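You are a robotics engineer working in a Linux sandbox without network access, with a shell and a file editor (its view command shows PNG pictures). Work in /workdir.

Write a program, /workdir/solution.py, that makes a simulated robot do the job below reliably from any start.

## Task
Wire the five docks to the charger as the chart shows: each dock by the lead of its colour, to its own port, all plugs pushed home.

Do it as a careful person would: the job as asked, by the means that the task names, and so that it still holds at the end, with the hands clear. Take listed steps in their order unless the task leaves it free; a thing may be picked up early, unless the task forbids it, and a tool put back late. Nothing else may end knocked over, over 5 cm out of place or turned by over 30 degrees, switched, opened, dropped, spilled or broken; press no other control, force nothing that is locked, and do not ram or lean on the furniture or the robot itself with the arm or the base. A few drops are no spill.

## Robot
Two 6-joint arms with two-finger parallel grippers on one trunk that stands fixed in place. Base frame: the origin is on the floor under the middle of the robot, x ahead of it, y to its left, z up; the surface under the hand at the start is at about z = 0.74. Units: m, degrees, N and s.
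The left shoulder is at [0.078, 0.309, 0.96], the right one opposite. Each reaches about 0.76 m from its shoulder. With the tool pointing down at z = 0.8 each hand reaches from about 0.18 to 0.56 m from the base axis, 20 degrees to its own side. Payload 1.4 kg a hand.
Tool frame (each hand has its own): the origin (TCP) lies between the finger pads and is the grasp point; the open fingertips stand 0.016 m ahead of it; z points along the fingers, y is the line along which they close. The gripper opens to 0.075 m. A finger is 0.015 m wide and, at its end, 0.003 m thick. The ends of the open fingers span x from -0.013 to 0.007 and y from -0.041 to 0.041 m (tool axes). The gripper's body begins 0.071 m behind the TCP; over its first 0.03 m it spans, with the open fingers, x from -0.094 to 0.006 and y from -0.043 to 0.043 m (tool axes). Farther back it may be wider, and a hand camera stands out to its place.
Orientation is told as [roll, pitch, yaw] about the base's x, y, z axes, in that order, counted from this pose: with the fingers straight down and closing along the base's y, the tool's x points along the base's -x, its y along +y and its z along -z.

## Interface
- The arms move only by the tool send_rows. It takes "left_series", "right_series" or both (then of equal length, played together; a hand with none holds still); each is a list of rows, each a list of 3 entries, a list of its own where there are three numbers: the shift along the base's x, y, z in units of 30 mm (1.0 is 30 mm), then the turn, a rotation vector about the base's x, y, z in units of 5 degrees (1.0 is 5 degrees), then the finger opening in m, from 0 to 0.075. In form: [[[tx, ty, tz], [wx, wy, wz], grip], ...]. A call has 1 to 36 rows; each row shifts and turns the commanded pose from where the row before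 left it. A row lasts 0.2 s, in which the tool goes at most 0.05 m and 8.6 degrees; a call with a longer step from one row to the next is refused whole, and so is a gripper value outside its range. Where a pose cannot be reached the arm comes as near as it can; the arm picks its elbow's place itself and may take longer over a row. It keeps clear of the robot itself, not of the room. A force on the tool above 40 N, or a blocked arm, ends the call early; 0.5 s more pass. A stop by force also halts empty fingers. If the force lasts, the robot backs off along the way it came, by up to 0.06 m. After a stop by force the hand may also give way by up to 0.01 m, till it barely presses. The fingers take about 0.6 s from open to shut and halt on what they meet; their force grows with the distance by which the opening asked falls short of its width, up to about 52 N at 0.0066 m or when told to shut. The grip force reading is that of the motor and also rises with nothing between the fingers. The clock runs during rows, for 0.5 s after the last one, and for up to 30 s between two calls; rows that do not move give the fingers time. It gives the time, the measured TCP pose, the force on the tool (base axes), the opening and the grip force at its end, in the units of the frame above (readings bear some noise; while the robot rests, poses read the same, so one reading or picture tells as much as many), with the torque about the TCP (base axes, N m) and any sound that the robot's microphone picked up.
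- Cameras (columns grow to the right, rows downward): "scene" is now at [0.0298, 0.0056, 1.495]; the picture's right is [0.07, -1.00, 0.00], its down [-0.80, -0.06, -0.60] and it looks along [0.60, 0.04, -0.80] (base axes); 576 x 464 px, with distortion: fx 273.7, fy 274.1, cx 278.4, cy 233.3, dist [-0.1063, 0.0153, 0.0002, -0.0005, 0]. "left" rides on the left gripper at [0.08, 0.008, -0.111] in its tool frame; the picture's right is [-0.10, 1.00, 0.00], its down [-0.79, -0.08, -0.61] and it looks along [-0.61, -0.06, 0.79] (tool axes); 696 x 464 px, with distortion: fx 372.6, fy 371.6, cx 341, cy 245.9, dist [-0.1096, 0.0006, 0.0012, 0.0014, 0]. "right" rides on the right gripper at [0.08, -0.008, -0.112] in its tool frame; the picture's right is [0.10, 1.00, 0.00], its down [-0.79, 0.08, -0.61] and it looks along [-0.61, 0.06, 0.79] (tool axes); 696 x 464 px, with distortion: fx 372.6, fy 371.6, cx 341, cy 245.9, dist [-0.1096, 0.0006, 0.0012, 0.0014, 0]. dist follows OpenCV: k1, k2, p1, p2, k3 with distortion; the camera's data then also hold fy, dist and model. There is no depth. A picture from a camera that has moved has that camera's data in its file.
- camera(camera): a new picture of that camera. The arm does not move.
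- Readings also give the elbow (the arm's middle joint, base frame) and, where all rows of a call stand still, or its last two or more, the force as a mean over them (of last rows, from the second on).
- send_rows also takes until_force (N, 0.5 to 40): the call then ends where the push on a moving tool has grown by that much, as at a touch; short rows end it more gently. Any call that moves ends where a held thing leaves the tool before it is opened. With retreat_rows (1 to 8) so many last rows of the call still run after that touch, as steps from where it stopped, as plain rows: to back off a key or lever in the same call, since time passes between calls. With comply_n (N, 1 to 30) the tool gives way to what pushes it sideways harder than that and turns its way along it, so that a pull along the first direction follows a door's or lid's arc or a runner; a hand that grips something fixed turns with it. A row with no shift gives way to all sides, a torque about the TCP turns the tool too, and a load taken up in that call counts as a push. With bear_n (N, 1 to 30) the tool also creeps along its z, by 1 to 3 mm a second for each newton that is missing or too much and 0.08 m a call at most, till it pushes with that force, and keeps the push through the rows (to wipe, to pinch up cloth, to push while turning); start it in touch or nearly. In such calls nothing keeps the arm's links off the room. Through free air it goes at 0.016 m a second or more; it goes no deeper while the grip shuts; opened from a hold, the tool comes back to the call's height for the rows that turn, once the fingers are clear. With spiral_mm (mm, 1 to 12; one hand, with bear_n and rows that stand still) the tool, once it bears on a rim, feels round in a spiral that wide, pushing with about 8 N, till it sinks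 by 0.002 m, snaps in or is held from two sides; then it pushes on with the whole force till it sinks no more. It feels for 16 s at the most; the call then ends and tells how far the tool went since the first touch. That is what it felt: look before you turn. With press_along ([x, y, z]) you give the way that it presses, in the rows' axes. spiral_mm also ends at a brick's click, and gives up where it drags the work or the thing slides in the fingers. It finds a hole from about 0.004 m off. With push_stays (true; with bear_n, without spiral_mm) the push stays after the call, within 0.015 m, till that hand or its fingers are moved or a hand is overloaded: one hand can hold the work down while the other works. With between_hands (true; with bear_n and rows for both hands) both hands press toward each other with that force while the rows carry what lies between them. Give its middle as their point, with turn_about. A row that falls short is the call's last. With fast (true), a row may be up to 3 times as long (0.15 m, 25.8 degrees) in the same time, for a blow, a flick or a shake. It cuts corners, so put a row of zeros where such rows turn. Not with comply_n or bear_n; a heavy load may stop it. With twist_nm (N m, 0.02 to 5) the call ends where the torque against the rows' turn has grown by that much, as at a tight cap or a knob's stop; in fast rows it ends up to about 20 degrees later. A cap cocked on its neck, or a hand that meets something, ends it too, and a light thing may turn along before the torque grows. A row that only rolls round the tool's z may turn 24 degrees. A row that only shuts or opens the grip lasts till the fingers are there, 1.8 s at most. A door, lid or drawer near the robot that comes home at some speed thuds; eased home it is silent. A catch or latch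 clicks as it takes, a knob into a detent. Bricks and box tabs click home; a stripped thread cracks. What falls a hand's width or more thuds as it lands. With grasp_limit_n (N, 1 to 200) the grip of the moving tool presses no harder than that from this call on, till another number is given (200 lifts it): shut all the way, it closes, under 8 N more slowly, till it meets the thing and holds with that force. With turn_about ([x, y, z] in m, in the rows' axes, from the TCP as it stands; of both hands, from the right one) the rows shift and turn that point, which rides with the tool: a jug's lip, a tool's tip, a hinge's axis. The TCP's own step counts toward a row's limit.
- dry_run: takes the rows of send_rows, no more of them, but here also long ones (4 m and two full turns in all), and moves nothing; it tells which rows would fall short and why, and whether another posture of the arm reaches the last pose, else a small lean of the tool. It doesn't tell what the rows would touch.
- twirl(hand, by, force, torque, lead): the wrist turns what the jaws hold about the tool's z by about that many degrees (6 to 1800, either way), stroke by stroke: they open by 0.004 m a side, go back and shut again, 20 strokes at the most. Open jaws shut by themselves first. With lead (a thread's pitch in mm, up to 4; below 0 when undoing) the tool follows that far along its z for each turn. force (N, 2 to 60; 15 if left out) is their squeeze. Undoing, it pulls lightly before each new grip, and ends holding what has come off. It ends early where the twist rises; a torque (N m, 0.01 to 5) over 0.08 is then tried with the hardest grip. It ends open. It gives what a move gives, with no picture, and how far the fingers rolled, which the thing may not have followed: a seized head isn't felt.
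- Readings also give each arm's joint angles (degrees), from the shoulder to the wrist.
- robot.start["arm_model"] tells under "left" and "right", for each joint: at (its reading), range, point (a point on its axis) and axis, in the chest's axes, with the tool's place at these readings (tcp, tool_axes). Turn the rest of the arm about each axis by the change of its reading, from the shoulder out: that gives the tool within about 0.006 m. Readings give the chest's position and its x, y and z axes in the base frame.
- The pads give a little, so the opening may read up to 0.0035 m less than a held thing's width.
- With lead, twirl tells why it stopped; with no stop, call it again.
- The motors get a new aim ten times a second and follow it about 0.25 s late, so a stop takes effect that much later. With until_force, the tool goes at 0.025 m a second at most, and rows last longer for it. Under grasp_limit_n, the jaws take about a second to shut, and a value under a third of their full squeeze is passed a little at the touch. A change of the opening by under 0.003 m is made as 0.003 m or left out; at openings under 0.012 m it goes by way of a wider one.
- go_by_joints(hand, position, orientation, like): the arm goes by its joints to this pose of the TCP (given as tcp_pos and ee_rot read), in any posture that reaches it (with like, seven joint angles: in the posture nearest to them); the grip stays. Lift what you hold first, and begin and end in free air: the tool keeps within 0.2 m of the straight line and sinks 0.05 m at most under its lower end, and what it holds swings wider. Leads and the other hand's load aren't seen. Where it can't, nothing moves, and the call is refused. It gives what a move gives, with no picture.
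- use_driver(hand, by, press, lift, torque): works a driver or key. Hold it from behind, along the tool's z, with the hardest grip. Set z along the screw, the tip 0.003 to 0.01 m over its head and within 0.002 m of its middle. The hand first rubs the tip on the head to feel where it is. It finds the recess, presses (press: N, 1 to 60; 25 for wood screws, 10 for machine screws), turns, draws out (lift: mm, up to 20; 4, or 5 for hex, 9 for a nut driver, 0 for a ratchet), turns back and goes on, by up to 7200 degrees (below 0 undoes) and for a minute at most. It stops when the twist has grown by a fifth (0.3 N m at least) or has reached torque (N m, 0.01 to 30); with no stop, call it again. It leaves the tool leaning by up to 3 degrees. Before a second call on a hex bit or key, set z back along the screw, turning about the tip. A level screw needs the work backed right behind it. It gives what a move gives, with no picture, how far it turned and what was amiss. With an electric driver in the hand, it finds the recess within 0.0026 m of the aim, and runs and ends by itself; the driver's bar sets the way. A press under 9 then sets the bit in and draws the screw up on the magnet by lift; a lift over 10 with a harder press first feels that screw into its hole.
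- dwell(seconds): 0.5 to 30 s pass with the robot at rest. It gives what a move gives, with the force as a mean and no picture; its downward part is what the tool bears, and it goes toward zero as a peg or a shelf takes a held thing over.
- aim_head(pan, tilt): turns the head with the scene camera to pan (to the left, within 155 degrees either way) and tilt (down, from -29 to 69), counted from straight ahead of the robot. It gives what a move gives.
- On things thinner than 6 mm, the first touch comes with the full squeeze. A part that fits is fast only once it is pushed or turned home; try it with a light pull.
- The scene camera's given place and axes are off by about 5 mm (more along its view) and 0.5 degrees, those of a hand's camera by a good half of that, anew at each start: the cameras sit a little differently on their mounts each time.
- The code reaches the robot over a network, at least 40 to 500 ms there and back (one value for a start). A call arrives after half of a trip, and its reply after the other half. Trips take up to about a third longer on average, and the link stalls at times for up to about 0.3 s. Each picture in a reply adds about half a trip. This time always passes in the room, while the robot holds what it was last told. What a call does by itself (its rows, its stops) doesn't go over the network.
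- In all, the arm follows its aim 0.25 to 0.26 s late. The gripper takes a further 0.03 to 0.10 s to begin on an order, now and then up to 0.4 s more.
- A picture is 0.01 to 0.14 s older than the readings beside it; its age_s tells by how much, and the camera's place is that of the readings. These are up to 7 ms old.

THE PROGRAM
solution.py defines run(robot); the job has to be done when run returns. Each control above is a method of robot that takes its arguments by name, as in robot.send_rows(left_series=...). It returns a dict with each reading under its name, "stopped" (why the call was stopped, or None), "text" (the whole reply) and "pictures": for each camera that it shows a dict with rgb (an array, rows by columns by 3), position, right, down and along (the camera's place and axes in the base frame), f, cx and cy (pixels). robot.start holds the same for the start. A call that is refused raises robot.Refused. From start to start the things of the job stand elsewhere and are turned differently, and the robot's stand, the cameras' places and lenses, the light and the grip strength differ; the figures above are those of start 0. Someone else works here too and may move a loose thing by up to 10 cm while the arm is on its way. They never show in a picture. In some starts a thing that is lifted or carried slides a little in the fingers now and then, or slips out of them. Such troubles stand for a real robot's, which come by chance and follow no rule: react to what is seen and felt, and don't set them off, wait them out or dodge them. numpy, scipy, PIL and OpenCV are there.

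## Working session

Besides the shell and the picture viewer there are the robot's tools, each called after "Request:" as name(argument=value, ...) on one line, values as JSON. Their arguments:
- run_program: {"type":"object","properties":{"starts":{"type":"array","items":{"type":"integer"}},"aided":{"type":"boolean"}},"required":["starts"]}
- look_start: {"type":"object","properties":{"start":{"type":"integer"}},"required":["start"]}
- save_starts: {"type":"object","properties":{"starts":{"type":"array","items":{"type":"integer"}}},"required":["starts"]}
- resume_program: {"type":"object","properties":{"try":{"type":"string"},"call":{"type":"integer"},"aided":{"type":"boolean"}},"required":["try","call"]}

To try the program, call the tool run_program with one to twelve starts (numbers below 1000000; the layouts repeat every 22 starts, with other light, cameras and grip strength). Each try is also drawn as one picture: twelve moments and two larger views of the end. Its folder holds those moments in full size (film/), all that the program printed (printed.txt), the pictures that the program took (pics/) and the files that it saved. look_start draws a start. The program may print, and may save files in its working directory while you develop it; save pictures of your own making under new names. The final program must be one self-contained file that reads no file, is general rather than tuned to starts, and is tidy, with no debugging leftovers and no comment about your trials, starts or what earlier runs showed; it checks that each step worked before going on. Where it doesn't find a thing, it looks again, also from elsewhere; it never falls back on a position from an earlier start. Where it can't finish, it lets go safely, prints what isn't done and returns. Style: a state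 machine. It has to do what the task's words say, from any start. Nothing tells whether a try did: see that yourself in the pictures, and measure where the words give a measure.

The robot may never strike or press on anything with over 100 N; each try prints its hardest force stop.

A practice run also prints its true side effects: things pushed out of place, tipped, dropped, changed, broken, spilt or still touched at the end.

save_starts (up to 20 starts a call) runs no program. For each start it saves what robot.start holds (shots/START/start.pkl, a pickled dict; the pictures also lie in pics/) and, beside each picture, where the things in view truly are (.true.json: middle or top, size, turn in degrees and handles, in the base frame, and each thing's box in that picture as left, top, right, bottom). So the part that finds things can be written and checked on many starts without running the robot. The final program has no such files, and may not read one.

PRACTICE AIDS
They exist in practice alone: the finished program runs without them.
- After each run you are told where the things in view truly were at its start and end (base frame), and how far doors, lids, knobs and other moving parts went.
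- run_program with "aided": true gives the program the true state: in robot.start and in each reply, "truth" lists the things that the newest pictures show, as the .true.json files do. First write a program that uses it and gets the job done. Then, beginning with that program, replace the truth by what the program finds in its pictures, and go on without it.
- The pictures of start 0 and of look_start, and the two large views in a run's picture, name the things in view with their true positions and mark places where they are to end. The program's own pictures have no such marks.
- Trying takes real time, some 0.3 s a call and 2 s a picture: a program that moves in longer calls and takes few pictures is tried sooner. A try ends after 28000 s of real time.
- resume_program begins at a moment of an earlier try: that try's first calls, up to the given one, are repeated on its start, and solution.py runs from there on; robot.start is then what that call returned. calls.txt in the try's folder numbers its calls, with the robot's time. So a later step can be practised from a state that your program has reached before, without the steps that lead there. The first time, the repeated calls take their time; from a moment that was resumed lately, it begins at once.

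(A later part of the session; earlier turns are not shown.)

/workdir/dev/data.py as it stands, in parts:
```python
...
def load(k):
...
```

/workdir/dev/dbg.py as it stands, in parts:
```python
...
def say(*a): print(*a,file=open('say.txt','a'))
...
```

```bash
cd /workdir && sed -n 346,680p src/p7*.py
```

```text
        view = grip.arm.look()
        cover = self.eyes[grip.arm].cover(view, self.end.lead)
        along, up = (0.004, 0) if grip.pitch < 20 * DEG else (0.0003, 0.002)
        plug, error = fit_plug(view, cover, guess, [along, 0.005, up, 3 * DEG, 0.001, 0], glare=not grip.steep)
        if not grip.steep:
            tilted, less = fit_plug(view, cover, guess, [along, 0.005, up, 3 * DEG, 0.001, 8 * DEG])
            if tilted.rear[2] > guess.rear[2] + 0.0065 and less < error + 0.05:
                plug, error = tilted, less * 0.75
        if error > 0.3:
            raise Setback(f"{self.end.name} does not lie where it was seen")
        return plug

    def descend(self, arm, tcp, axes):
        """Lowers the open fingers round what they are to take, and shuts them."""
        arm.move((tcp + EZ * 0.015, axes), (tcp, axes), step=0.008, free=False)
        off = arm.pose[0] - tcp
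        if length(off) > 0.003:
            arm.move((tcp - 0.8 * off, axes), step=0.008, free=False)
        if arm.pose[0][2] > tcp[2] + 0.0045:
            raise Setback(f"something is in the fingers' way at {self.end.name}")
        arm.set_grip(0, 4)

    def take(self, grip, guess):
        end, arm = self.end, grip.arm
        self.park(but=arm)
        arm.grip = WIDTH[end.kind] + SPREAD
        tcp, axes = grip.pose(guess.centre, guess.yaw)
        self.go(arm, (tcp + EZ * HOVER, axes))
        arm.move((tcp + EZ * 0.025, axes), step=0.015)
        plug = self.last_look(grip, guess)
        if plug.tilt and grip.room(plug.centre, plug.yaw, self.fixed(), arm.grip, plug.tilt) < 0.002:
            raise Setback(f"{end.name} lies nose down")
        tcp, axes = grip.pose(plug.centre, plug.yaw, plug.tilt)
        if plug.tilt:
            arm.move((tcp + EZ * 0.025, axes), step=0.015)
        self.descend(arm, tcp, axes)
        felt = next((name for name, width in FELT.items() if abs(arm.width - width) < 0.001), None)
        if felt == end.other.kind == guess.kind and not end.other.seated:
            end.swap(plug)
        if felt != end.kind and not (felt == "on its side" and self.stage):
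            raise Setback(f"the fingers closed to {arm.width} m on {end.name}")
        end.plug, plug.width = plug, WIDTH[end.kind]
        self.grip, self.hold, self.taken, self.rounds = grip, Hold(plug, arm.pose), (arm, tcp, axes), 0

    def lift(self):
        """Lifts what was taken; other plugs that lay under its cord may then come free."""
        arm, _, axes = self.taken
        arm.move((arm.pose[0] + EZ * 0.04, axes), step=0.015, free=False)
        for end in self.ends:
            end.waiting = False

    def grasp(self):
        self.take(self.grip, self.end.plug)
        self.lift()
        return self.set_aside if self.stage else self.carry

    def put_down(self, arm, tcp, axes, away=EZ):
        self.go(arm, (tcp + EZ * 0.04, axes))
        arm.move((tcp + EZ * 0.001, axes), step=0.012, free=False)
        self.taken = None
        arm.set_grip(arm.width + 0.016 * away[2])
        arm.move((tcp + away * HOVER, axes), step=0.02)

    def set_aside(self):
        """Puts the plug down at its stage; one that lay on its side is tipped over there."""
        end, arm, stage = self.end, self.grip.arm, self.stage
        tcp, axes = self.grip.pose(stage.centre, stage.yaw)
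        ways = [(tcp, axes, EZ)]
        if arm.width < FELT["on its side"] + 0.001:
            end.rolls += 1
            for sense in np.array([-1, 1]) * (-1) ** end.rolls:
                roll = spin(stage.axes[:, 0] * sense * 55 * DEG)
                rolled = stage.centre + EZ * 0.003 + roll @ (tcp - stage.centre), roll @ axes
                if min(room(arm, rolled[0] + up, rolled[1], 0.03, self.fixed()) for up in (0, EZ * 0.04, roll[:, 2] * HOVER)) > 0.004:
                    ways.append((*rolled, roll[:, 2]))
        towing = end.needs_tow
        self.put_down(arm, *ways[-1])
        end.plug, end.fumbles = stage, 0
        (end.tows if towing else end.stages).append(stage.centre)
        return self.choose if towing or end.tries >= MOST_TRIES else self.locate

    def plan_tug(self, view):
        """The piece of cord to pinch, the grip for it and where to draw it."""
        end = self.end

        def badness(found):
            point, free = found[0].centre, found[1]
            return (abs(length(point - end.place) - 0.07) + 6 * max(0.018 - free, 0)
                    + 10 * max(0.12 - length(point - end.other.place), 0)
                    + sum(0.2 * (length(point - tried) < 0.02) for tried in end.tugs))

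        for piece, _ in sorted(cord_pieces(view, self.eyes[view.arm].masks(view), end.lead, end.place), key=badness):
            if piece.axes[:, 0] @ (end.place - piece.centre) < 0:
                piece.yaw = wrap(piece.yaw + np.pi)
            to_plug = end.place - STAGES
            slack = max(length(piece.centre - end.other.place), 0.25) if end.other.seated else np.inf
            cost = (self.table.hazard(STAGES, end.lead) / 2 + length(STAGES - piece.centre)
                    + 5 * (length(end.place - piece.centre) + 0.08 - length(to_plug)).clip(0)
                    + 3 * (0.1 - gap(STAGES[..., None, :], 0, self.fixed())).clip(0)
                    + 20 * (length(STAGES - end.other.place) - slack).clip(0))
            cost = cost[..., None] + 0.1 * abs(wrap(HEADINGS - bearing(to_plug)[..., None]))
            grips = [grip for grip in self.planner.open_grips(piece, self.fixed()) if grip.steep]
            choice = self.planner.cheapest(grips, piece, end.other.place, cost, self.fixed())
            if choice:
                return piece, *choice
        return None

    def tug(self):
        """Draws a plug that cannot be seen or taken into the open, by its cord."""
        end = self.end
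        if end.plug is None:
            raise Setback(f"neither {end.name} nor its cord shows")
        near = end.place - end.plug.axes[:, 0] * 0.04
        views = self.views_of(near, self.nearest_first(near), LOOK_POSES[6:] + LOOK_POSES[:6], 2)
        piece, grip, stage = next(filter(None, map(self.plan_tug, views)), [None] * 3)
        if piece is None:
            raise Setback(f"no piece of the cord of {end.name} can be taken")
        end.tugs.append(piece.centre)
        arm = grip.arm
        self.park(but=arm)
        arm.grip = piece.width + SPREAD
        tcp, axes = grip.pose(piece.centre, piece.yaw)
        self.go(arm, (tcp + EZ * HOVER, axes))
        self.descend(arm, tcp, axes)
        if not 0.001 < arm.width < 0.006:
            raise Setback(f"the fingers closed to {arm.width} m on the cord of {end.name}")
        self.taken = arm, tcp, axes
        self.lift()
        self.put_down(arm, *grip.pose(stage.centre, stage.yaw))
        end.fumbles = 0
        return self.choose

    # -- states: plugging in

    def see_hold(self):
        """Looks how the plug sits in the hand; gives the view."""
        arm = self.grip.arm
        view = arm.look()
        if arm.width < 0.008 or self.hold.refit(view, self.eyes[arm], self.end.lead) > 0.35:
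            raise Setback(f"{self.end.name} is not in the hand as it should be")
        return view

    def facing(self, tip):
        """The tool's pose that holds the plug straight with its tip at a point."""
        axes = tool_axes(0, np.clip(self.hold.pitch, *PITCH_RANGE))
        return tip - self.hold.plug((np.zeros(3), axes)).tip, axes

    def back_off(self, arm, tcp, axes, most):
        """How far, up to some most, the hand has room to draw back from a pose."""
        backs = np.arange(most, 0.005, -0.003)
        clear = room(arm, tcp - np.outer(backs[:-1], EX), axes, 0.02, self.fixtures) > 0
        return backs[np.argmax(np.r_[clear, True])]

    def carry(self):
        end, arm = self.end, self.grip.arm
        tcp, axes = self.facing(end.socket.point)
        goal = tcp - EX * self.back_off(arm, tcp, axes, 0.03) + EZ * 0.008
        if end.crossed and end.other.seated:
            high = (goal + end.other.place) / 2 * [1, 1, 0] - EX * 0.11 + EZ * (TABLE + 0.22)
            if room(arm, high, axes, 0.02, self.obstacles(arm)) > 0.02:
                self.go(arm, (high, axes))
        self.go(arm, (goal, axes))
        if length(arm.pose[0] - goal) > 0.025:
            raise Setback(f"{end.name} is held back by its cord")
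        self.see_hold()
        return self.align

    def miss(self):
        """How far the plug's tip is from the socket across its face, as the hand's camera sees it."""
        socket, view = self.end.socket, self.see_hold()
        tip = view.on_plane(view.project(self.hold.plug(view.tool).tip), 0, socket.point[0])
        return tip - socket.point - self.socket_shift(view, socket) - EZ * AIM_HEIGHTS[self.rounds]

    def align(self):
        """Taps the socket's face with the plug's tip till it lands in the socket's mouth."""
        arm, point = self.grip.arm, self.end.socket.point
        if not self.rounds:
            self.aim = self.facing(point)
        (tcp, axes), before = self.aim, 0
        back = self.back_off(arm, tcp, axes, 0.02)
        # Straight ahead of the shoulder the base joint hardly turns on the way in, and would
        # stick anywhere within its friction: a swerve brings it there always from one side.
        base = arm.joints_for(tcp, axes)[0][0]
        swerve = EY * 0.011 * np.sign(base) * (abs(base) < 20 * DEG)
        for tap in range(14):
            arm.move((tcp - EX * back, axes), (tcp - EX * back + swerve, axes), (tcp - EX * back, axes),
                     step=0.007 if swerve.any() else 0.012, free=False)
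            arm.travel(np.linspace(tcp - EX * back * 0.8, tcp + EX * 0.002, 6), np.array([axes] * 6),
                       force=(np.outer([0, 0, 0, 0, 1, 2.5], EX), point), hold=3)
            miss = self.miss()
            if abs(self.hold.pitch - np.clip(self.hold.pitch, *PITCH_RANGE)) > 3 * DEG and tap:
                raise Setback(f"{self.end.name} sits askew in the hand")
            if abs(miss).max() < 0.001 + 0.00005 * tap:
                self.aim = tcp, axes
                return self.push
            if not tap and not self.rounds:
                short = np.clip(arm.pose[0][0] - tcp[0], -0.005, 0.005)
                miss -= short * (EX + EZ * 0.7 * (short > 0))
            tcp = tcp - miss * np.where(miss * before < 0, 0.6, 1 if abs(miss).max() > 0.003 else 0.7)
            before = miss
            if abs(self.hold.plug((tcp, axes)).tilt) > 3 * DEG:
                tcp, axes = self.facing(self.hold.plug((tcp, axes)).tip)
            if length(tcp - self.facing(point)[0]) > 0.025:
                break
        raise Setback(f"{self.end.name} does not come to its socket")

    def stroke(self, force, rocking=0):
        """Pushes the plug along its socket once; tells if it snapped."""
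        arm, point, heard = self.grip.arm, self.end.socket.point, len(self.grip.arm.heard)
        tcp, axes = self.aim
        held = 6 if rocking else 4
        pushes = np.r_[np.linspace(0.25, 1, 8), np.ones(held), 0.7, 0.4, 0.1, 0] * force
        rocks = turn(1, np.r_[np.zeros(7), np.sin(np.arange(1, held + 1) * np.pi / 3), np.zeros(5)] * rocking * DEG)
        arm.follow(point + rocks @ (tcp - point) + EX * 0.006, rocks @ axes, (np.outer(pushes, EX), point), hold=0)
        return any("snap" in sound for sound in arm.heard[heard:])

    def push(self):
        """Pushes in strokes of growing force till the plug snaps, then once more to its stop."""
        arm = self.grip.arm
        mouth = self.hold.plug(arm.pose).tip[0]
        for force, rocking in STROKES:
            if self.stroke(force, rocking):
                self.stroke(22)
                return self.release
            if abs(self.miss()).max() > 0.002 and self.hold.plug(arm.pose).tip[0] < mouth + 0.003:
                break
        self.rounds += 1
        if self.rounds < len(AIM_HEIGHTS):
            return self.align
        raise Setback(f"{self.end.name} does not snap home")

    def release(self):
        arm = self.grip.arm
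        tcp, axes = arm.pose
        arm.follow(tcp[None], axes[None], hold=2, free=False)
        self.taken, self.end.seated, self.end.plug = None, True, None
        arm.set_grip(arm.width + 0.012)
        arm.move((tcp + [-0.01, 0, 0.045], axes), step=0.02, free=False)
        arm.settle()
        print(f"{self.end.name} is home")
        return self.choose

    # -- states: checks, trouble and the end

    def standing_out(self, view, end):
        """How far a plug stands out from its place in its socket; without end if it is not there."""
        guess = end.home
        try:
            guess.centre += self.socket_shift(view, end.socket)
        except Setback:
            return np.inf
        plug, error = fit_plug(view, self.eyes[view.arm].cover(view, end.lead), guess,
                               [0.003, 0.001, 0, 3 * DEG, 0.0005, 5 * DEG])
        return guess.centre[0] - plug.centre[0] if error < 0.35 else np.inf

    def inspect(self):
        """Looks at each plug that may or may not be home."""
        for end in sorted(self.ends, key=lambda end: end.socket.point[1]):
            if not end.doubted:
                continue
            outs = []
            for view in self.views_of(end.home.centre, self.nearest_first(end.home.centre), LOOK_POSES[5:], 2):
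                outs.append(self.standing_out(view, end))
                for near in self.ends:
                    if near is not end and near.doubted and near.seated and length(near.place - end.place) < 0.1:
                        near.doubted = self.standing_out(view, near) > PROUD / 2
                if outs[0] < PROUD / 2 or len(outs) == 2:
                    break
            out = np.mean([out for out in outs if np.isfinite(out)] or np.inf)
            end.doubted, end.seated = False, end.seated and out < PROUD * (2 if end.reseats else 1)
            if not end.seated:
                print(f"{end.name} is not home")
                if out < 0.012 and end.reseats < 3:
                    self.end, end.plug = end, Plug(end.home.centre - EX * out, 0, WIDTH[end.kind])
                    return self.reseat
        return self.choose

    def reseat(self):
        """Takes a plug that hangs in its socket and pushes it home from there, to be looked at again."""
        end = self.end
        end.reseats += 1
        self.stage, self.inspected, end.doubted = None, False, True
        self.take(Grip(self.planner.pushers(end.home)[0], PUSH_PITCH), end.plug)
        _, tcp, axes = self.taken
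        self.aim, self.taken = (tcp + EX * (end.socket.point[0] - end.plug.tip[0]), axes), None
        any(self.stroke(force, rocking) for force, rocking in STROKES)
        self.stroke(22)
        return self.release

    def let_go(self):
        """Sets down what a hand holds, opens the fingers and lifts the hands off the table."""
        if self.taken and self.taken[0].width > 0.001:
            arm = self.taken[0]
            try:
                tcp, axes = arm.pose
                if length(tcp - self.end.home.centre) < 0.03:
                    arm.move((tcp - EX * self.back_off(arm, tcp, axes, 0.03), axes), step=0.012, free=False)
                if tcp[2] > TABLE + 0.022:
                    arm.settle()
                    self.put_down(*self.taken)
            except self.troubles as trouble:
                print(f"setting down: {trouble}")
        self.taken = None
        for arm in self.arms:
            if arm.grip < 0.005:
                arm.set_grip(arm.width + 0.014)
            if arm.pose[0][2] < TABLE + HOVER:
                arm.rise(0.045)
            arm.settle()

    def recover(self):
        if self.end and any(length(arm.pose[0] - self.end.home.centre) < 0.03 for arm in self.arms):
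            self.end.doubted = True
        self.let_go()
        return self.choose if self.ends else self.find_layout

    def finish(self):
        try:
            self.let_go()
            self.park()
        except self.troubles as trouble:
            print(f"finish: {trouble}")
        left = [end.name for end in self.ends if not end.seated] if self.ends else ["all the wiring"]
        print("not done: " + ", ".join(left) if left else "all five docks are wired")


def run(robot):
    Wiring(robot).run()
```

```bash
cd /workdir && cat dev/hooks.py dev/dbg.py dev/resume.py dev/brief.py dev/ed.py tmp/v9.py; ls
```

```text
import time, traceback
LOG=[]
S0=np.c_[np.array([[.485,.38],[.485,.29],[.565,-.25],[.485,-.39],[.485,-.48]]+[[.565,.067-.036*k] for k in range(5)]),[.774]*10]
def nm(end): return end.name.split()[1][0].upper()+end.kind[0]
def TR(w,end):
    return w.robot.truth.get(f"{end.name.split()[1]} {end.kind} plug")
def cmp(w,end,p):
    t=TR(w,end); s='at %s yaw %.0f w %.1f'%(p.centre.round(3)[:2],p.yaw/DEG,p.width*1e3)
    if not t: return s
    d=(p.centre-np.array(t['centre']))@turn(2,p.yaw)*1e3
    return s+' |err %s yaw %.0f ttilt %d'%(d.round(0),wrap(p.yaw-(t['yaw']+90)*DEG)/DEG,t['tilt']-90)
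def slim(v):
    u=copy.copy(v); u.arm=getattr(getattr(v,'arm',None),'side','head'); u.rgb=cv2.imencode('.png',v.rgb)[1]; return u.__dict__
_fit=fit_plug
def fit_plug(*a,**k):
    p,e=_fit(*a,**k); fit_plug.err=e; fit_plug.plug=p; fit_plug.guess=a[2]; fit_plug.view=a[0]; return p,e
_fs=face_shift
def face_shift(*a):
    r=_fs(*a); face_shift.r=r; return r
class Dev(Wiring):
    def run(self):
        self.t0=time.time()
        for name in 'find_layout measure_sockets read_chart choose locate search plan grasp set_aside tug carry align push release recover finish inspect reseat'.split():
            setattr(self,name,self.logged(name,getattr(self,name)))
        try: Wiring.run(self)
        except Exception: say(traceback.format_exc()); raise
        finally:
            keep=dict(log=LOG,friction={a.side:a.friction.__dict__ for a in self.arms},models={a.side:a.model for a in self.arms},start={k:v for k,v in self.robot.start.items()})
            if self.ends:
                keep['eyes']={getattr(k,'side',k):e.__dict__ for k,e in self.eyes.items()}
                keep['sockets']=[dict(point=s.point,face=s.face,in_dock=s.in_dock) for s in self.survey.sockets]
            pickle.dump(keep,open('log.pkl','wb'))
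            say('END calls',self.robot.n,'sim %.0f'%self.robot.clock,'real %.0f'%(time.time()-self.t0),'cpu %.0f'%time.process_time(),'setbacks',self.setbacks,'seated',sum(e.seated for e in self.ends))
    def rec(self,what,view,end=None,**k):
        e=end or self.end
        LOG.append(dict(what=what,view=slim(view),n=self.robot.n,**(dict(lead=e.lead,kind=e.kind,truth=TR(self,e),socket=e.socket.point) if e else {}),
                        **{a:(b.__dict__.copy() if isinstance(b,Plug) else b) for a,b in k.items()}))
    def head_view(self,n):
        v=Wiring.head_view(self,n)
        if self.ends: self.rec('head',self.survey.place_head(v),boxes=self.fixed(),all=dict(self.robot.truth))
        return v
    def logged(self,name,f):
        def g():
            say('--',name,'#%d'%self.robot.n,'t=%.0f'%self.robot.clock,nm(self.end) if self.end else '')
            if self.robot.clock>getattr(self,'LIMIT',2200) and name=='choose': say('TIME LIMIT'); return None
            fit_plug.view=None
            try: r=f()
            except (Setback,self.robot.Refused) as t:
                say('!! SETBACK',t); raise
            except Exception:
                say('!! ERROR',traceback.format_exc()); raise
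            finally:
                if name in('grasp','reseat') and fit_plug.view:
                    say('    low %.2f'%fit_plug.err,cmp(self,self.end,fit_plug.plug),'width',self.grip.arm.width)
                    self.rec('low',fit_plug.view,guess=fit_plug.guess,plug=fit_plug.plug)
            e=self.end
            if name=='measure_sockets':
                P=np.array([s.point for s in self.survey.sockets]); c=P[7]-S0[7]; self.S=S0+np.r_[np.round(c[:2]/.05)*.05,0]
                say('socket err %.1f'%(abs(P-self.S).max()*1e3),[len(s.sightings) for s in self.survey.sockets])
            if name=='locate' and r.__name__=='plan': say('   ',cmp(self,e,e.plug),*[k.upper() for k,v in self.around.__dict__.items() if v])
            if name=='plan' and r.__name__=='grasp':
                g=self.grip; say('    grip',g.arm.side,round(g.pitch/DEG),'flip'*g.flipped,'roll%d'%(g.roll/DEG) if g.roll else '',*(['stage',self.stage.centre[:2],round(self.stage.yaw/DEG)] if self.stage else []),'tow'*int(e.needs_tow))
            return r
        g.__name__=name
        return g
    def spot(self,view,near,reach):
        r=Wiring.spot(self,view,near,reach); self.rec('top',view,near=near,reach=reach,**(dict(plug=self.end.plug) if r else {}))
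        if not r: say('    notseen near',near[:2].round(2),'true',(TR(self,self.end) or {}).get('centre'))
        return r
    def see_hold(self):
        g=self.hold.plug(self.grip.arm.pose); fit_plug.view=None
        try: return Wiring.see_hold(self)
        finally:
            if fit_plug.view:
                p=self.hold.plug(fit_plug.view.tool); t=TR(self,self.end)
                self.rec('hold',fit_plug.view,guess=g,plug=p)
                say('    hold #%d %.2f'%(self.robot.n,fit_plug.err),(self.hold.rear*1e3).round(1),'lp %.0f'%(self.hold.pitch/DEG),'tilt %.0f'%(p.tilt/DEG),'true',t and t['tilt']-90)
    def descend(self,arm,tcp,axes):
        n=self.robot.n
        try: return Wiring.descend(self,arm,tcp,axes)
        finally: say('    land',((arm.pose[0]-tcp)*1e3).round(1),'fixed'*(self.robot.n-n>2))
    def last_look(self,grip,guess):
        p=None
        try:
            p=Wiring.last_look(self,grip,guess); return p
        finally:
            if p: fit_plug.plug=p
            if p and p.tilt: say('    NOSEDOWN %.0f'%(p.tilt/DEG))
    def plan_tug(self,view):
        r=Wiring.plan_tug(self,view); self.rec('top',view,near=self.end.place,reach=0.16)
        if r: say('    piece',r[0].centre[:2].round(3),r[1].arm.side,round(r[1].pitch/DEG),'to',r[2].centre[:2])
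        return r
    def standing_out(self,view,end):
        r=Wiring.standing_out(self,view,end); self.rec('home',view,end,guess=fit_plug.guess,plug=fit_plug.plug)
        say('   ',nm(end),'%.2f %.1f'%(fit_plug.err,r*1e3),'' if r<PROUD else 'OUT'); return r
    def miss(self):
        m=Wiring.miss(self); t=TR(self,self.end); true=None
        if t:
            tip=np.array(t['centre'])+0.023*np.array([1,np.sin((t['yaw']+90)*DEG),np.sin((t['tilt']-90)*DEG)])
            true=((tip-self.S[length(self.S-self.end.socket.point).argmin()])*1e3).round(1)
        say('      miss',(m[1:]*1e3).round(1),'true',true,'shift',(face_shift.r[0][1:]*1e3).round(1),'score %.2f'%face_shift.r[1]); return m
def run(robot):
    Dev(Rec(robot)).run()

import pickle, copy
np.set_printoptions(precision=4,suppress=True,linewidth=220)
def say(*a): print(*a,file=open('say.txt','a'))
class Rec:
    """robot wrapper: counts calls, keeps truth"""
    def __init__(s,robot): s.r=robot; s.start=robot.start; s.Refused=robot.Refused; s.n=0; s.clock=0; s.truth={}; s.log=[]; s.pics=[]
    def __getattr__(s,name):
        f=getattr(s.r,name)
        def g(**k):
            r=f(**k); s.n+=1; s.clock=r.get('clock',s.clock)
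            for t in r.get('truth') or []: s.truth[t['name']]=t
            if r.get('stopped'): say('STOP',r['stopped'])
            if r.get('heard'): say('HEARD',r['heard'])
            return r
        return g
def tr(robot,name):
    t=robot.truth.get(name)
    if t: say('   truth',name,t['centre'],t['yaw'],t['tilt'])
    return t
def go(A,p,R,tag='go',**k):
    p=np.array(p,float); A.move((p,R),**k); rep(A,p,R,tag)
def rep(A,p,R,tag):
    pp,RR=A.pose; say(tag,A.side,'#%d'%A.robot.n,p,'err',((pp-p)*1e3).round(1),(spin_between(RR,R)/DEG).round(1),'F',A.reply[A.side+'_contact_force'],'w',A.width)
def T(y,p,r=0): return tool_axes(y*DEG,p*DEG,r*DEG)
CAL0={'left': [-0.000715, -0.013241, 0.008592, -0.010227, 0.003539, -0.018569, 0.003173, -0.001595, 0.000231, -0.004638, -0.014363, -0.000589, 0.004551, 0.001162, 0.001274, 0.00384, 0.001396, 0.000524, 0.0, 0.001745, 0.0, -0.0, 0.001242, 0.000614, 0.005619, 0.000425, 0.0], 'right': [-0.001831, -0.015819, -0.002902, 0.088681, -0.005294, 0.072135, 0.028257, -0.003252, -0.004753, -3e-05, -0.010557, -0.000781, -9.1e-05, 0.002093, 0.001332, 0.00384, 0.001396, 0.000524, 0.0, 0.001745, 0.0, 0.0, 0.001738, 0.003448, 0.007808, -0.000311, 0.0]}

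def restore(robot,run,n):
    """a Wiring as it stood at call n of a run"""
    D=pickle.load(open(f'/workdir/runs/{run}/log.pkl','rb')); now=robot.start
    R=Rec(robot); R.start=D['start']; R.n=n; w=Dev(R)
    for a in w.arms:
        a.model=D['models'][a.side]; a.read(now); a.slack=np.zeros(6); a.command=a.q.copy(); a.adrift=True
        a.grip=0.0 if a.width<0.02 else a.width
        if 'friction' in D: a.friction.__dict__.update(D['friction'][a.side])
    w.eyes={}
    for k,e in D['eyes'].items():
        eye=Eye.__new__(Eye); eye.__dict__.update(e); w.eyes[{a.side:a for a in w.arms}.get(k,k)]=eye
    w.survey=s=Survey.__new__(Survey); s.sockets=[]
    for d in D['sockets']:
        k=Socket(d['point'],d['in_dock']); k.face=d['face']; s.sockets.append(k)
    s.docks,s.ports=s.sockets[:5],s.sockets[5:]
    h=[r for r in D['log'] if r['what']=='head'][0]['view']; s.mount=np.r_[spin_between(np.eye(3),np.eye(3))+Rotation.from_matrix(h['told'][1].T@h['axes']).as_rotvec(),(h['origin']-h['told'][0])@h['told'][1]]
    feet=np.array([k.point for k in s.sockets])-EZ*(SOCKET_HEIGHT-TABLE)
    w.fixtures=fixture_boxes(feet[7],feet[:5]); w.planner=Planner(w.arms,w.fixtures)
    P=np.array([k.point for k in s.sockets]); c=P[7]-S0[7]; w.S=S0+np.r_[np.round(c[:2]/.05)*.05,0]
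    for lead,(name,port) in enumerate(zip('blue green pink yellow red'.split(),(1,0,3,2,4))):
        f=End(lead,'flat',s.ports[port],f"the {name} lead's charger plug"); m=End(lead,'small',s.docks[lead],f"the {name} lead's dock plug")
        f.other,m.other=m,f; w.ends+=[f,m]
    w.by={nm(e):e for e in w.ends}; w.D=D
    return w
def in_hand(w,name,n):
    r=min((r for r in w.D['log'] if r['what']=='hold'),key=lambda r:abs(r['n']-n)); arm={a.side:a for a in w.arms}[r['view']['arm']]
    p=Plug.__new__(Plug); p.__dict__.update(r['plug']); w.end=w.by[name]; w.end.other.seated=True
    tcp,axes=r['view']['tool']; w.hold=Hold(p,(tcp,axes)); w.hold.pitch=w.hold.first_pitch=np.arccos(-(axes.T@p.axes[:,2])[2])
    w.grip=Grip(arm,PUSH_PITCH); w.rounds=0; w.taken=(arm,tcp,axes); return arm
import sys,re
# brief.py run [from_call] [to_call] [-v]
V='-v' in sys.argv; A=[a for a in sys.argv if a!='-v']
L=open(f'/workdir/runs/{A[1]}/say.txt').read().split('\n')
lo=int(A[2]) if len(A)>2 else 0; hi=int(A[3]) if len(A)>3 else 1e9
n=0; out=''
for l in L:
    m=re.match(r'-- (\w+) #(\d+) t=\d+ ?(\w*)',l)
    if m: n=int(m[2])
    if not lo<=n<=hi: continue
    l=re.sub(r"the (\w+) lead's (\w)\w+ plug",lambda m:m[1][0].upper()+{'d':'s','c':'f'}[m[2]],l)
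    l=re.sub(r' +',' ',l).replace('[ ','[').replace(' ]',']').replace('. ',' ').replace('.]',']')
    l=re.sub(r'stopped in row (\d+) \((\w)\w+ hand\): ',r'r\1 \2 ',l); l=re.sub(r' \(the readings.*|; the commanded.*','',l).replace('HEARD ','*').replace('the force on the tool passed its limit at ','')
    if m:
        if m[1]=='locate': out+=f'\n{m[3]} #{n}'
        elif V or m[1] in('search','tug','inspect','finish','recover','align','reseat'): out+=f' {m[1]}#{n}'
        elif m[1]=='push': out+=' push'
    elif V: out+=' '+l
    elif l.startswith(' hold #'): pass
    elif l.startswith(' land') and 'fixed' not in l: pass
    elif l.startswith(' miss'): out+=' '+re.search(r'miss (\[.*?\])',l)[1]
    elif l.startswith(' low'): out+=' '+re.sub(r' at .*width','',l)
    else: out+=' '+re.sub(r' \|err.*ttilt 0| \|err.*(?= ttilt)','',l)
print(re.sub(' +',' ',out))
def sub(f,a,b,n=1):
    f='/workdir/'+f; s=open(f).read(); assert a in s,(f,a); open(f,'w').write(s.replace(a,b,n))
def between(f,a,b,new):
    f='/workdir/'+f; s=open(f).read(); i=s.index(a); j=s.index(b,i+1) if b else len(s); open(f,'w').write(s[:i]+new+s[j:])
import sys,pickle,re,numpy as np
# per insertion: true pose at each hold picture during push
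for run in sys.argv[1:]:
    D=pickle.load(open(f'/workdir/runs/{run}/log.pkl','rb')); H={r['n']:r for r in D['log'] if r['what']=='hold'}
    state=None; last=None; out=''; first=False
    for l in open(f'/workdir/runs/{run}/say.txt'):
        m=re.match(r'-- (\w+) #(\d+) t=\d+ ?(\w*)',l)
        def f(r):
            t=r['truth']; sx=round((r['socket'][0]-0.015)/.05)*.05+.015 if r['kind']=='flat' or r['lead']==2 else round((r['socket'][0]-0.035)/.05)*.05+.035
            return '(%d d%.0f y%d t%d|e%.0f,%.0f)'%(r['n'],(sx-0.014-t['centre'][0])*1e3,(t['yaw']%180)-90,t['tilt']-90,r['plug']['yaw']*57.3,r['plug']['tilt']*57.3)
        if m:
            state=m[1]
            if state=='carry': out+='\n'+run[4:]+' '+m[3]
            if state=='push' and last: out+=' '+last['view']['arm'][0]+'PUSH'+f(last); k=0
        m=re.match(r' +hold #(\d+)',l)
        if m and int(m[1]) in H:
            last=H[int(m[1])]
            if state=='push':
                k+=1
                if k in(1,3): out+=' '+f(last)
        if 'snap' in l and 'HEARD' in l: out+=' SNAP'
    print('\n'.join(o[:330] for o in out.split('\n')))
__pycache__
build.sh
dev
pics
runs
shots
solution.py
src
start0
tmp
```

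```bash
cd /workdir && ls runs | tail -25; python3 tmp/v9.py $(ls runs | grep '^035')
```

```text
027_start0
028_start0
029_start0
029_start1
029_start2
029_start3
030_start1
030_start15
030_start3
030_start8
031_start0
031_start2
031_start4
031_start5
031_start6
031_start7
032_start5
033_start5
034_start5
035_start0
035_start2
035_start4
035_start5
035_start6
035_start7

start0 Rs rPUSH(80 d7 y0 t0|e-0,-0) SNAP
start0 Ys rPUSH(113 d8 y0 t1|e0,1) SNAP
start0 Ps rPUSH(134 d8 y0 t1|e-0,0) SNAP
start0 Rf rPUSH(183 d7 y0 t0|e-0,-0) SNAP
start0 Yf rPUSH(203 d8 y0 t0|e-0,-0) SNAP
start0 Pf rPUSH(227 d8 y0 t-2|e0,-1) SNAP
start0 Bs lPUSH(306 d7 y0 t2|e-0,0) SNAP
start0 Bf lPUSH(330 d8 y0 t-3|e-0,-1) (332 d4 y0 t-2|e0,-1) SNAP
start0 Gs lPUSH(355 d7 y0 t1|e0,0) SNAP
start0 Gf lPUSH(379 d7 y0 t0|e0,0) SNAP

start2 Rs rPUSH(84 d7 y0 t-2|e-0,-1) SNAP
start2 Ps rPUSH(120 d8 y0 t1|e-0,0) SNAP
start2 Rf lPUSH(216 d8 y0 t-1|e0,0) (218 d4 y0 t-1|e1,-0) SNAP
start2 Ys rPUSH(254 d8 y0 t0|e-0,1) SNAP
start2 Yf lPUSH(310 d8 y0 t-1|e0,0) SNAP
start2 Pf lPUSH(335 d8 y0 t-3|e-0,-0) (337 d4 y0 t-3|e-0,-0) SNAP
start2 Bs lPUSH(358 d7 y0 t2|e-0,1) SNAP
start2 Bf lPUSH(386 d8 y0 t-1|e-0,-0) SNAP
start2 Gs lPUSH(412 d7 y0 t1|e0,0) SNAP
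start2 Gf lPUSH(437 d8 y0 t-5|e-0,-2) (439 d5 y0 t-5|e-1,-3) (443 d4 y0 t-5|e-0,-3) lPUSH(458 d7 y0 t-11|e-0,-8) (460 d6 y0 t-12|e0,-10) (464 d7 y0 t-11|e0,-8) lPUSH(482 d9 y0 t-5|e0,-2) (484 d4 y0 t-8|e0,-3) (488 d4 y0 t-7|e-0,-2) lPUSH(536 d8 y0 t-18|e0,-0) (538 d8 y0 t-19|e0,-1)
start2 Gf lPUSH(601 d8 y-1 t-4|e-0,-2) (603 d4 y0 t-4|e-0,-2) (607 d4 y0 t-4|e-0,-3) lPUSH(622 d8 y0 t-6|e-0,-5) (624 d6 y0 t-7|e0,-5) (628 d7 y0 t-5|e0,-4) lPUSH(652 d9 y0 t-6|e-0,-5) (654 d9 y0 t-7|e-0,-5) lPUSH(665 d8 y0 t-6|e-0,-4) (667 d5 y0 t-6|e0,-5) (671 d5 y0 t-5|e0,-3)
start2 Gf lPUSH(716 d8 y0 t-1|e-0,0) (718 d4 y0 t-1|e0,0) SNAP

start4 Ys rPUSH(92 d8 y-1 t1|e-0,0) (94 d4 y0 t1|e-0,1) SNAP
start4 Rs rPUSH(145 d7 y-1 t-4|e-0,-4) SNAP
start4 Ps rPUSH(168 d7 y0 t-5|e0,-4) SNAP
start4 Pf lPUSH(225 d8 y0 t-2|e-0,-1) (227 d4 y-1 t-2|e-1,-1) SNAP
start4 Rf rPUSH(324 d7 y0 t-4|e-0,-2) (326 d5 y0 t-5|e-1,-3) (330 d4 y-1 t-5|e-1,-3) rPUSH(339 d4 y1 t-4|e1,-2) (341 d4 y1 t-5|e0,-3) (345 d4 y1 t-5|e0,-3) rPUSH(390 d9 y1 t-6|e1,11) (392 d9 y1 t-7|e1,-2) rPUSH(413 d8 y1 t-11|e1,-7) (415 d6 y0 t-12|e0,-8) (419 d6 y0 t-12|e0,-8)
start4 Rf lPUSH(469 d8 y1 t-1|e0,-1) (471 d4 y0 t0|e0,-1) SNAP
start4 Yf lPUSH(498 d9 y0 t-1|e-0,-0) (500 d5 y0 t-1|e0,-1) SNAP
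start4 Bs lPUSH(522 d8 y0 t0|e-0,0) SNAP
start4 Bf lPUSH(547 d8 y0 t-5|e0,-3) (549 d4 y0 t-5|e0,-4) (553 d4 y0 t-5|e0,-3) lPUSH(562 d3 y1 t-6|e1,-4) (564 d3 y1 t-6|e1,-5) (568 d3 y1 t-6|e1,-4) SNAP
start4 Gs lPUSH(655 d7 y0 t-1|e-0,0) SNAP
start4 Gf lPUSH(680 d7 y0 t-1|e0,-0) SNAP

start5 Rs rPUSH(80 d7 y0 t1|e-0,0) SNAP
start5 Ys rPUSH(112 d7 y0 t0|e-0,0) SNAP
start5 Ps rPUSH(144 d8 y0 t-1|e0,-2) SNAP
start5 Rf rPUSH(207 d8 y0 t-3|e-0,-2) (209 d5 y0 t-3|e-0,-2) SNAP
start5 Yf rPUSH(232 d7 y0 t-7|e-0,-5) (234 d4 y0 t-7|e0,-5) (238 d4 y0 t-7|e-0,-6) rPUSH(247 d4 y-1 t-9|e-1,-7) (249 d4 y-1 t-8|e-1,-7) (253 d3 y0 t-8|e-1,-6)
start5 Yf rPUSH(339 d7 y0 t-1|e-0,-0) SNAP
start5 Pf
start5 Pf lPUSH(398 d8 y0 t-3|e0,-2) (400 d5 y0 t-3|e-0,-2) (404 d4 y0 t-3|e0,-1) lPUSH(413 d5 y0 t-5|e0,-3) (415 d4 y0 t-6|e-0,-4) (419 d4 y0 t-5|e0,-3) lPUSH(449 d9 y0 t-6|e-0,-4) (451 d7 y0 t-6|e-0,-4) lPUSH(454 d9 y0 t-6|e-0,-4) (456 d7 y0 t-6|e-0,-5) (460 d8 y0 t-6|e0,-4)
start5 Pf lPUSH(506 d9 y0 t-2|e0,0) (508 d5 y0 t-1|e-0,0) SNAP
start5 Bs lPUSH(530 d7 y0 t1|e0,0) (532 d4 y0 t1|e-0,-13) lPUSH(538 d8 y0 t1|e-0,0) (540 d4 y0 t1|e0,-13) lPUSH(552 d9 y0 t2|e-0,1) (554 d4 y0 t2|e-0,-12) lPUSH(566 d8 y0 t3|e-0,2) (568 d4 y0 t3|e-0,-10)
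start5 Bs lPUSH(611 d8 y0 t1|e0,0) (613 d4 y0 t1|e-0,-12)
start5 Bs lPUSH(671 d8 y0 t0|e0,-1) SNAP
start5 Bf lPUSH(695 d8 y-1 t-2|e-0,-3) SNAP
start5 Gs lPUSH(718 d7 y0 t1|e0,-0) SNAP
start5 Gf lPUSH(746 d7 y0 t1|e-0,1) SNAP

start6 Rs rPUSH(85 d8 y0 t-2|e-0,-0) SNAP
start6 Ps rPUSH(131 d8 y0 t-1|e0,-0) SNAP
start6 Rf rPUSH(192 d8 y0 t-3|e-0,-1) (194 d4 y0 t-3|e-0,-1) (198 d4 y0 t-3|e-0,-2) SNAP
start6 Ys rPUSH(231 d6 y0 t-1|e0,-1) SNAP
start6 Yf rPUSH(272 d8 y0 t-1|e-0,0) SNAP
start6 Pf lPUSH(322 d8 y0 t-2|e-0,-0) (324 d4 y-1 t-2|e-0,-1) SNAP
start6 Bs lPUSH(358 d8 y0 t1|e0,1) (360 d2 y0 t1|e-0,0) SNAP
start6 Bf lPUSH(381 d7 y0 t-1|e0,-1) SNAP
start6 Gs lPUSH(404 d7 y0 t1|e-0,1) SNAP
start6 Gf lPUSH(431 d8 y0 t0|e-0,1) (433 d4 y-1 t-1|e-0,-0) SNAP

start7 Rs rPUSH(93 d8 y-1 t1|e-0,0) SNAP
start7 Ys rPUSH(128 d7 y0 t0|e1,1) SNAP
start7 Ps rPUSH(161 d6 y0 t1|e0,0) SNAP
start7 Rf rPUSH(223 d8 y0 t1|e-0,0) SNAP
start7 Yf lPUSH(290 d8 y0 t-2|e0,-1) SNAP
start7 Pf lPUSH(328 d8 y0 t-2|e0,-0) (330 d4 y0 t-2|e0,-1) SNAP
start7 Bs lPUSH(353 d8 y0 t0|e0,-0) (355 d4 y1 t0|e0,-0) SNAP
start7 Bf lPUSH(394 d8 y0 t-1|e-0,-0) (396 d4 y0 t-1|e-0,-0) (400 d4 y0 t-1|e0,0) SNAP
start7 Gs lPUSH(421 d7 y0 t-1|e-0,0) SNAP
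start7 Gf lPUSH(449 d8 y0 t-1|e0,-1) (451 d4 y0 t-1|e-0,-1) (455 d4 y0 t-1|e-0,-2) lPUSH(467 d8 y0 t-6|e-0,-4) (469 d6 y0 t-7|e0,-7) (473 d5 y0 t-5|e-0,-5) lPUSH(491 d8 y0 t-4|e0,-3) (493 d5 y1 t-5|e1,-4) lPUSH(496 d7 y0 t-4|e0,-4) (498 d5 y0 t-5|e0,-5) SNAP
```

```bash
cd /workdir && cat > tmp/w1.py <<'E'
import sys,re
# sequence of hold lines (true tilt/est/lp) from carry to first push
for run in sys.argv[1:]:
    out='';st=None
    for l in open(f'/workdir/runs/{run}/say.txt'):
        m=re.match(r'-- (\w+) #(\d+) t=\d+ ?(\w*)',l)
        if m:
            st=m[1]
            if st=='carry': out+='\n%s %s#%s'%(run[9:],m[3],m[2]); on=m[3][1]=='f'; first=True
            if st=='push': out+=' PUSH'*first; first=False
        m=re.match(r' +hold #(\d+) \S+ \[(.*)\] lp (\S+) tilt (\S+) true (\S+)',l)
        if m and first: out+=' [lp%s e%s t%s]'%(m[3],m[4],m[5].split('.')[0])
        m=re.match(r' +miss \[(.*?)\] true \[(.*?)\]',l)
        if m and first: a=m[1].split(); b=m[2].split(); out+=' z%s/%s'%(a[1],b[2])
    print('\n'.join(o for o in out.split('\n') if 'f#' in o))
E
python3 tmp/w1.py 035_start5 035_start2 035_start4 035_start7
```

```text
5 Rf#199 [lp43 e-0 t-3] [lp44 e-1 t-2] z0.5/0.2 [lp44 e-2 t-3] z0.3/-0.2 PUSH
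5 Yf#227 [lp40 e3 t0] [lp45 e-5 t-7] z0.9/0.2 PUSH
5 Yf#331 [lp41 e2 t1] [lp41 e0 t-1] z4./3.6 [lp41 e-0 t-1] z0.5/-0.4 PUSH
5 Pf#368
5 Pf#393 [lp40 e4 t0] [lp42 e-2 t-3] z0.1/-0.2 PUSH
5 Pf#501 [lp41 e2 t0] [lp41 e0 t-2] z0.3/0.2 PUSH
5 Bf#686 [lp41 e2 t0] [lp42 e-1 t-2] z-1.2/-1.8 [lp44 e-3 t-2] z-0.2/0.2 PUSH
5 Gf#734 [lp43 e-0 t1] [lp43 e-1 t0] z5.2/-2. [lp42 e0 t1] z-6.4/-5.6 [lp42 e1 t1] z0./-0.6 PUSH
2 Rf#199 [lp45 e-1 t-2] [lp45 e1 t0] z3.6/3. [lp45 e1 t-1] z0.5/-0.4 [lp45 e1 t-1] z-0.8/-1.4 [lp45 e1 t-1] z-0.3/-1.4 [lp46 e0 t-1] z0.8/0.6 PUSH
2 Yf#305 [lp43 e1 t-1] [lp43 e0 t-1] z0.8/0.6 PUSH
2 Pf#327 [lp40 e3 t1] [lp40 e0 t-2] z0.7/0.2 [lp40 e-0 t-3] z0.5/-0.2 PUSH
2 Bf#374 [lp42 e1 t0] [lp42 e-0 t-1] z2.7/2.6 [lp42 e-0 t-1] z1.3/1.6 [lp42 e-0 t-1] z0.1/-0.4 PUSH
2 Gf#428 [lp43 e0 t0] [lp46 e-1 t-4] z1.1/0.4 [lp46 e-2 t-5] z0.9/-0. PUSH
2 Gf#571 [lp42 e1 t-1] [lp42 e-1 t-2] z-2.4/-2.8 [lp42 e-1 t-2] z3.5/3.2 [lp42 e-0 t-2] z2.9/2.2 [lp42 e-1 t-3] z-2.8/-3.2 [lp43 e-2 t-3] z-2.6/-3.2 [lp43 e-2 t-3] z2.9/2.8 [lp43 e-2 t-3] z2.8/2.8 [lp43 e-1 t-4] z-1.8/-2.6 [lp44 e-2 t-4] z0.8/-0.6 PUSH
2 Gf#710 [lp43 e-0 t0] [lp43 e0 t-1] z0.3/-0.4 PUSH
4 Pf#217 [lp42 e2 t1] [lp42 e0 t-1] z3.9/3.6 [lp43 e-1 t-2] z0.5/0.2 PUSH
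4 Rf#313 [lp48 e-5 t-7] [lp49 e-1 t-2] z-1./-0.8 [lp49 e-1 t-5] z1.9/-0. [lp51 e-2 t-4] z0.9/0.4 PUSH
4 Rf#461 [lp45 e-1 t-2] [lp45 e-0 t-1] z0.4/0.6 [lp45 e-1 t-1] z0.1/-0.4 PUSH
4 Yf#490 [lp42 e1 t0] [lp43 e-0 t-1] z0.6/0.6 [lp43 e-0 t-1] z0.2/-0.4 PUSH
4 Bf#538 [lp44 e-2 t-5] [lp47 e-3 t-5] z0.7/-0. [lp47 e-3 t-5] z0.5/-0. PUSH
4 Gf#671 [lp41 e2 t1] [lp41 e0 t-1] z0.3/0.6 [lp41 e-0 t-1] z0.4/-0.4 PUSH
7 Rf#218 [lp43 e-0 t1] [lp43 e0 t1] z-0.2/0.4 PUSH
7 Yf#285 [lp42 e1 t1] [lp44 e-1 t-2] z0.7/0.2 PUSH
7 Pf#317 [lp40 e3 t0] [lp41 e0 t-2] z3./3.2 [lp41 e-1 t-3] z-1.3/-1.2 [lp41 e-0 t-2] z0.3/0.2 PUSH
7 Bf#370 [lp42 e1 t0] [lp42 e-0 t-1] z-2.7/-2.4 [lp42 e-0 t-1] z4.8/4.6 [lp42 e-0 t-1] z-2.6/-2.4 [lp42 e0 t-1] z3.8/3.6 [lp42 e0 t-1] z0.7/0.6 [lp42 e-0 t-1] z-2.5/-2.4 [lp42 e-0 t-1] z0.1/-0.4 PUSH
7 Gf#437 [lp42 e-0 t1] [lp43 e-2 t-1] z-8.9/-8.4 [lp42 e-1 t1] z4.8/5.4 [lp43 e-1 t-1] z0.1/-0.4 PUSH
```

```bash
cd /workdir && cat > tmp/w2.py <<'E'
import sys,pickle,re,numpy as np
rows=[]
for run in sys.argv[1:]:
    D=pickle.load(open(f'/workdir/runs/{run}/log.pkl','rb')); H={r['n']:r for r in D['log'] if r['what']=='hold'}
    state=None; last=None
    for l in open(f'/workdir/runs/{run}/say.txt'):
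        m=re.match(r'-- (\w+) #(\d+) t=\d+ ?(\w*)',l)
        def f(r):
            t=r['truth']; sx=round((r['socket'][0]-0.015)/.05)*.05+.015 if r['kind']=='flat' or r['lead']==2 else round((r['socket'][0]-0.035)/.05)*.05+.035
            p=r['plug']
            return (sx-0.014-t['centre'][0])*1e3,(p['centre'][0]-np.cos(p['tilt'])*.0135-r['socket'][0]+0.027)*1e3,(r['view']['tool'][0][0])*1e3
        if m:
            state=m[1]; nm=m[3]
            if state=='push' and last: base=f(last); k=0; print('\n',run[9:],nm,last['n'],'d%.0f r%.1f:'%base[:2],end='')
        m=re.match(r' +hold #(\d+)',l)
        if m and int(m[1]) in H:
            last=H[int(m[1])]
            if state=='push':
                g=f(last); print(' [%.0f %.1f %.1f]'%(base[0]-g[0],g[1]-base[1],g[2]-base[2]),end='')
E
python3 tmp/w2.py 035_start5 035_start2 035_start4 035_start7 035_start6| grep '\['
```

```text
 5 Rf 207 d8 r-6.9: [3 2.9 3.0] [4 3.8 3.8]
 5 Yf 232 d7 r-6.3: [3 2.0 2.0] [3 3.4 3.4] [3 4.0 3.9] [3 3.5 3.4] [3 4.0 4.4] [3 6.0 5.7]
 5 Yf 247 d4 r-2.2: [0 -0.5 -0.3] [0 0.3 0.3] [1 1.4 1.2] [1 1.1 1.1] [1 1.0 1.3] [1 2.4 1.9]
 5 Pf 398 d8 r-7.1: [3 2.9 2.9] [4 3.3 3.4] [4 4.8 4.7] [4 4.9 5.1] [4 5.3 5.8] [4 6.9 6.5]
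 5 Pf 413 d5 r-3.0: [1 -0.1 0.2] [1 0.2 0.4] [1 0.9 0.9] [0 0.8 0.6] [1 0.9 1.3] [1 3.0 2.4]
 5 Pf 449 d9 r-6.9: [2 1.7 1.8]
 5 Pf 454 d9 r-6.6: [2 1.5 1.7] [2 1.6 1.7] [1 1.9 1.9] [1 1.3 1.1] [2 2.7 3.0] [1 1.5 1.1]
 5 Pf 506 d9 r-6.3: [4 3.2 3.2] [4 3.2 3.2]
 5 Bs 530 d7 r-5.9: [3 2.7 2.7]
 5 Bs 538 d8 r-7.1: [4 3.4 3.5]
 5 Bs 552 d9 r-6.9: [5 3.8 3.7]
 5 Bs 566 d8 r-5.9: [4 2.8 2.8]
 5 Bs 611 d8 r-7.1: [4 3.2 3.2]
 2 Rf 216 d8 r-4.3: [4 3.2 3.3] [4 3.6 3.6]
 2 Pf 335 d8 r-6.6: [4 3.6 3.6]
 2 Gf 437 d8 r-5.9: [3 2.9 3.1] [3 3.6 3.6] [4 3.5 3.6] [4 3.8 4.0] [4 4.2 4.7] [4 3.5 3.4]
 2 Gf 458 d7 r-3.7: [1 0.0 0.2] [0 -0.7 -0.5] [0 -0.3 -0.4] [0 -0.3 -0.5] [1 0.4 0.5] [2 1.6 1.1]
 2 Gf 482 d9 r-4.9: [5 3.7 3.5] [5 3.6 3.4] [5 3.6 3.2] [5 3.9 3.4] [5 3.7 3.5] [5 4.1 3.7]
 2 Gf 536 d8 r-4.0: [0 -0.4 -0.2]
 2 Gf 601 d8 r-6.2: [4 3.2 3.2] [4 3.3 3.2] [4 3.6 3.7] [4 3.6 3.5] [4 4.3 5.0] [4 4.3 4.0]
 2 Gf 622 d8 r-5.9: [2 0.7 0.8] [1 0.5 0.4] [1 -0.0 -0.3] [3 3.4 2.8] [4 3.3 3.4] [4 3.2 3.0]
 2 Gf 652 d9 r-7.0: [0 -0.4 -0.2] [1 0.8 0.8]
 2 Gf 665 d8 r-5.5: [3 2.1 2.3] [3 2.1 2.1] [3 2.0 1.8] [3 3.1 2.9] [3 2.5 2.9] [3 3.1 3.0]
 2 Gf 716 d8 r-7.0: [4 3.2 3.3] [4 3.5 3.5]
 4 Ys 92 d8 r-6.0: [4 2.5 2.6] [4 3.6 3.5]
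 4 Pf 225 d8 r-7.0: [4 3.2 3.2]
 4 Rf 324 d7 r-6.9: [2 2.2 2.3] [2 1.5 1.6] [3 2.1 2.2] [3 3.5 3.5] [3 3.3 3.4] [3 3.1 3.2]
 4 Rf 339 d4 r-3.5: [0 -0.1 0.1] [0 -0.1 0.1] [0 -0.0 0.2] [1 0.9 1.0] [1 1.2 1.3] [2 2.1 2.1]
 4 Rf 390 d9 r-7.8: [0 0.0 0.2]
 4 Rf 413 d8 r-6.1: [2 0.9 1.0] [2 0.7 0.9] [2 0.7 0.8] [2 0.7 0.8] [2 0.3 0.7] [2 1.9 1.9]
 4 Rf 469 d8 r-7.9: [4 3.6 3.5] [4 3.8 3.8]
 4 Yf 498 d9 r-8.0: [4 3.2 3.2] [5 3.9 3.9]
 4 Bf 547 d8 r-6.3: [4 2.5 2.5] [4 3.0 3.0] [4 3.7 3.7] [4 4.4 4.4] [5 4.8 5.3] [5 7.1 6.8]
 4 Bf 562 d3 r-1.7: [0 -0.4 -0.2] [0 0.1 0.3] [0 0.8 0.9] [0 0.4 0.4] [0 0.7 1.2] [1 2.9 2.6]
 7 Pf 328 d8 r-6.9: [4 4.0 4.0] [4 4.6 4.6]
 7 Bs 353 d8 r-9.2: [4 3.0 3.0]
 7 Bf 394 d8 r-8.2: [4 3.0 3.0] [4 3.0 3.1] [4 4.6 4.5]
 7 Gf 449 d8 r-15.2: [4 3.0 3.0] [4 3.0 3.0] [4 3.0 3.1] [4 3.2 3.1] [4 2.9 3.1] [4 3.8 4.0]
 7 Gf 467 d8 r-14.6: [2 0.9 1.0] [1 0.3 0.4] [3 2.4 2.2] [3 3.2 2.9] [4 2.4 2.4] [4 3.3 3.2]
 7 Gf 491 d8 r-15.2: [3 2.9 3.0]
 7 Gf 496 d7 r-13.8: [2 1.9 1.9] [2 1.5 1.5]
 6 Rf 192 d8 r-7.5: [4 3.1 3.1] [4 3.3 3.3] [4 3.6 3.6]
 6 Pf 322 d8 r-8.6: [4 3.2 3.3]
 6 Bs 358 d8 r-8.7: [6 5.4 5.4]
 6 Gf 431 d8 r-6.9: [4 3.1 3.2] [4 3.3 3.3]
```

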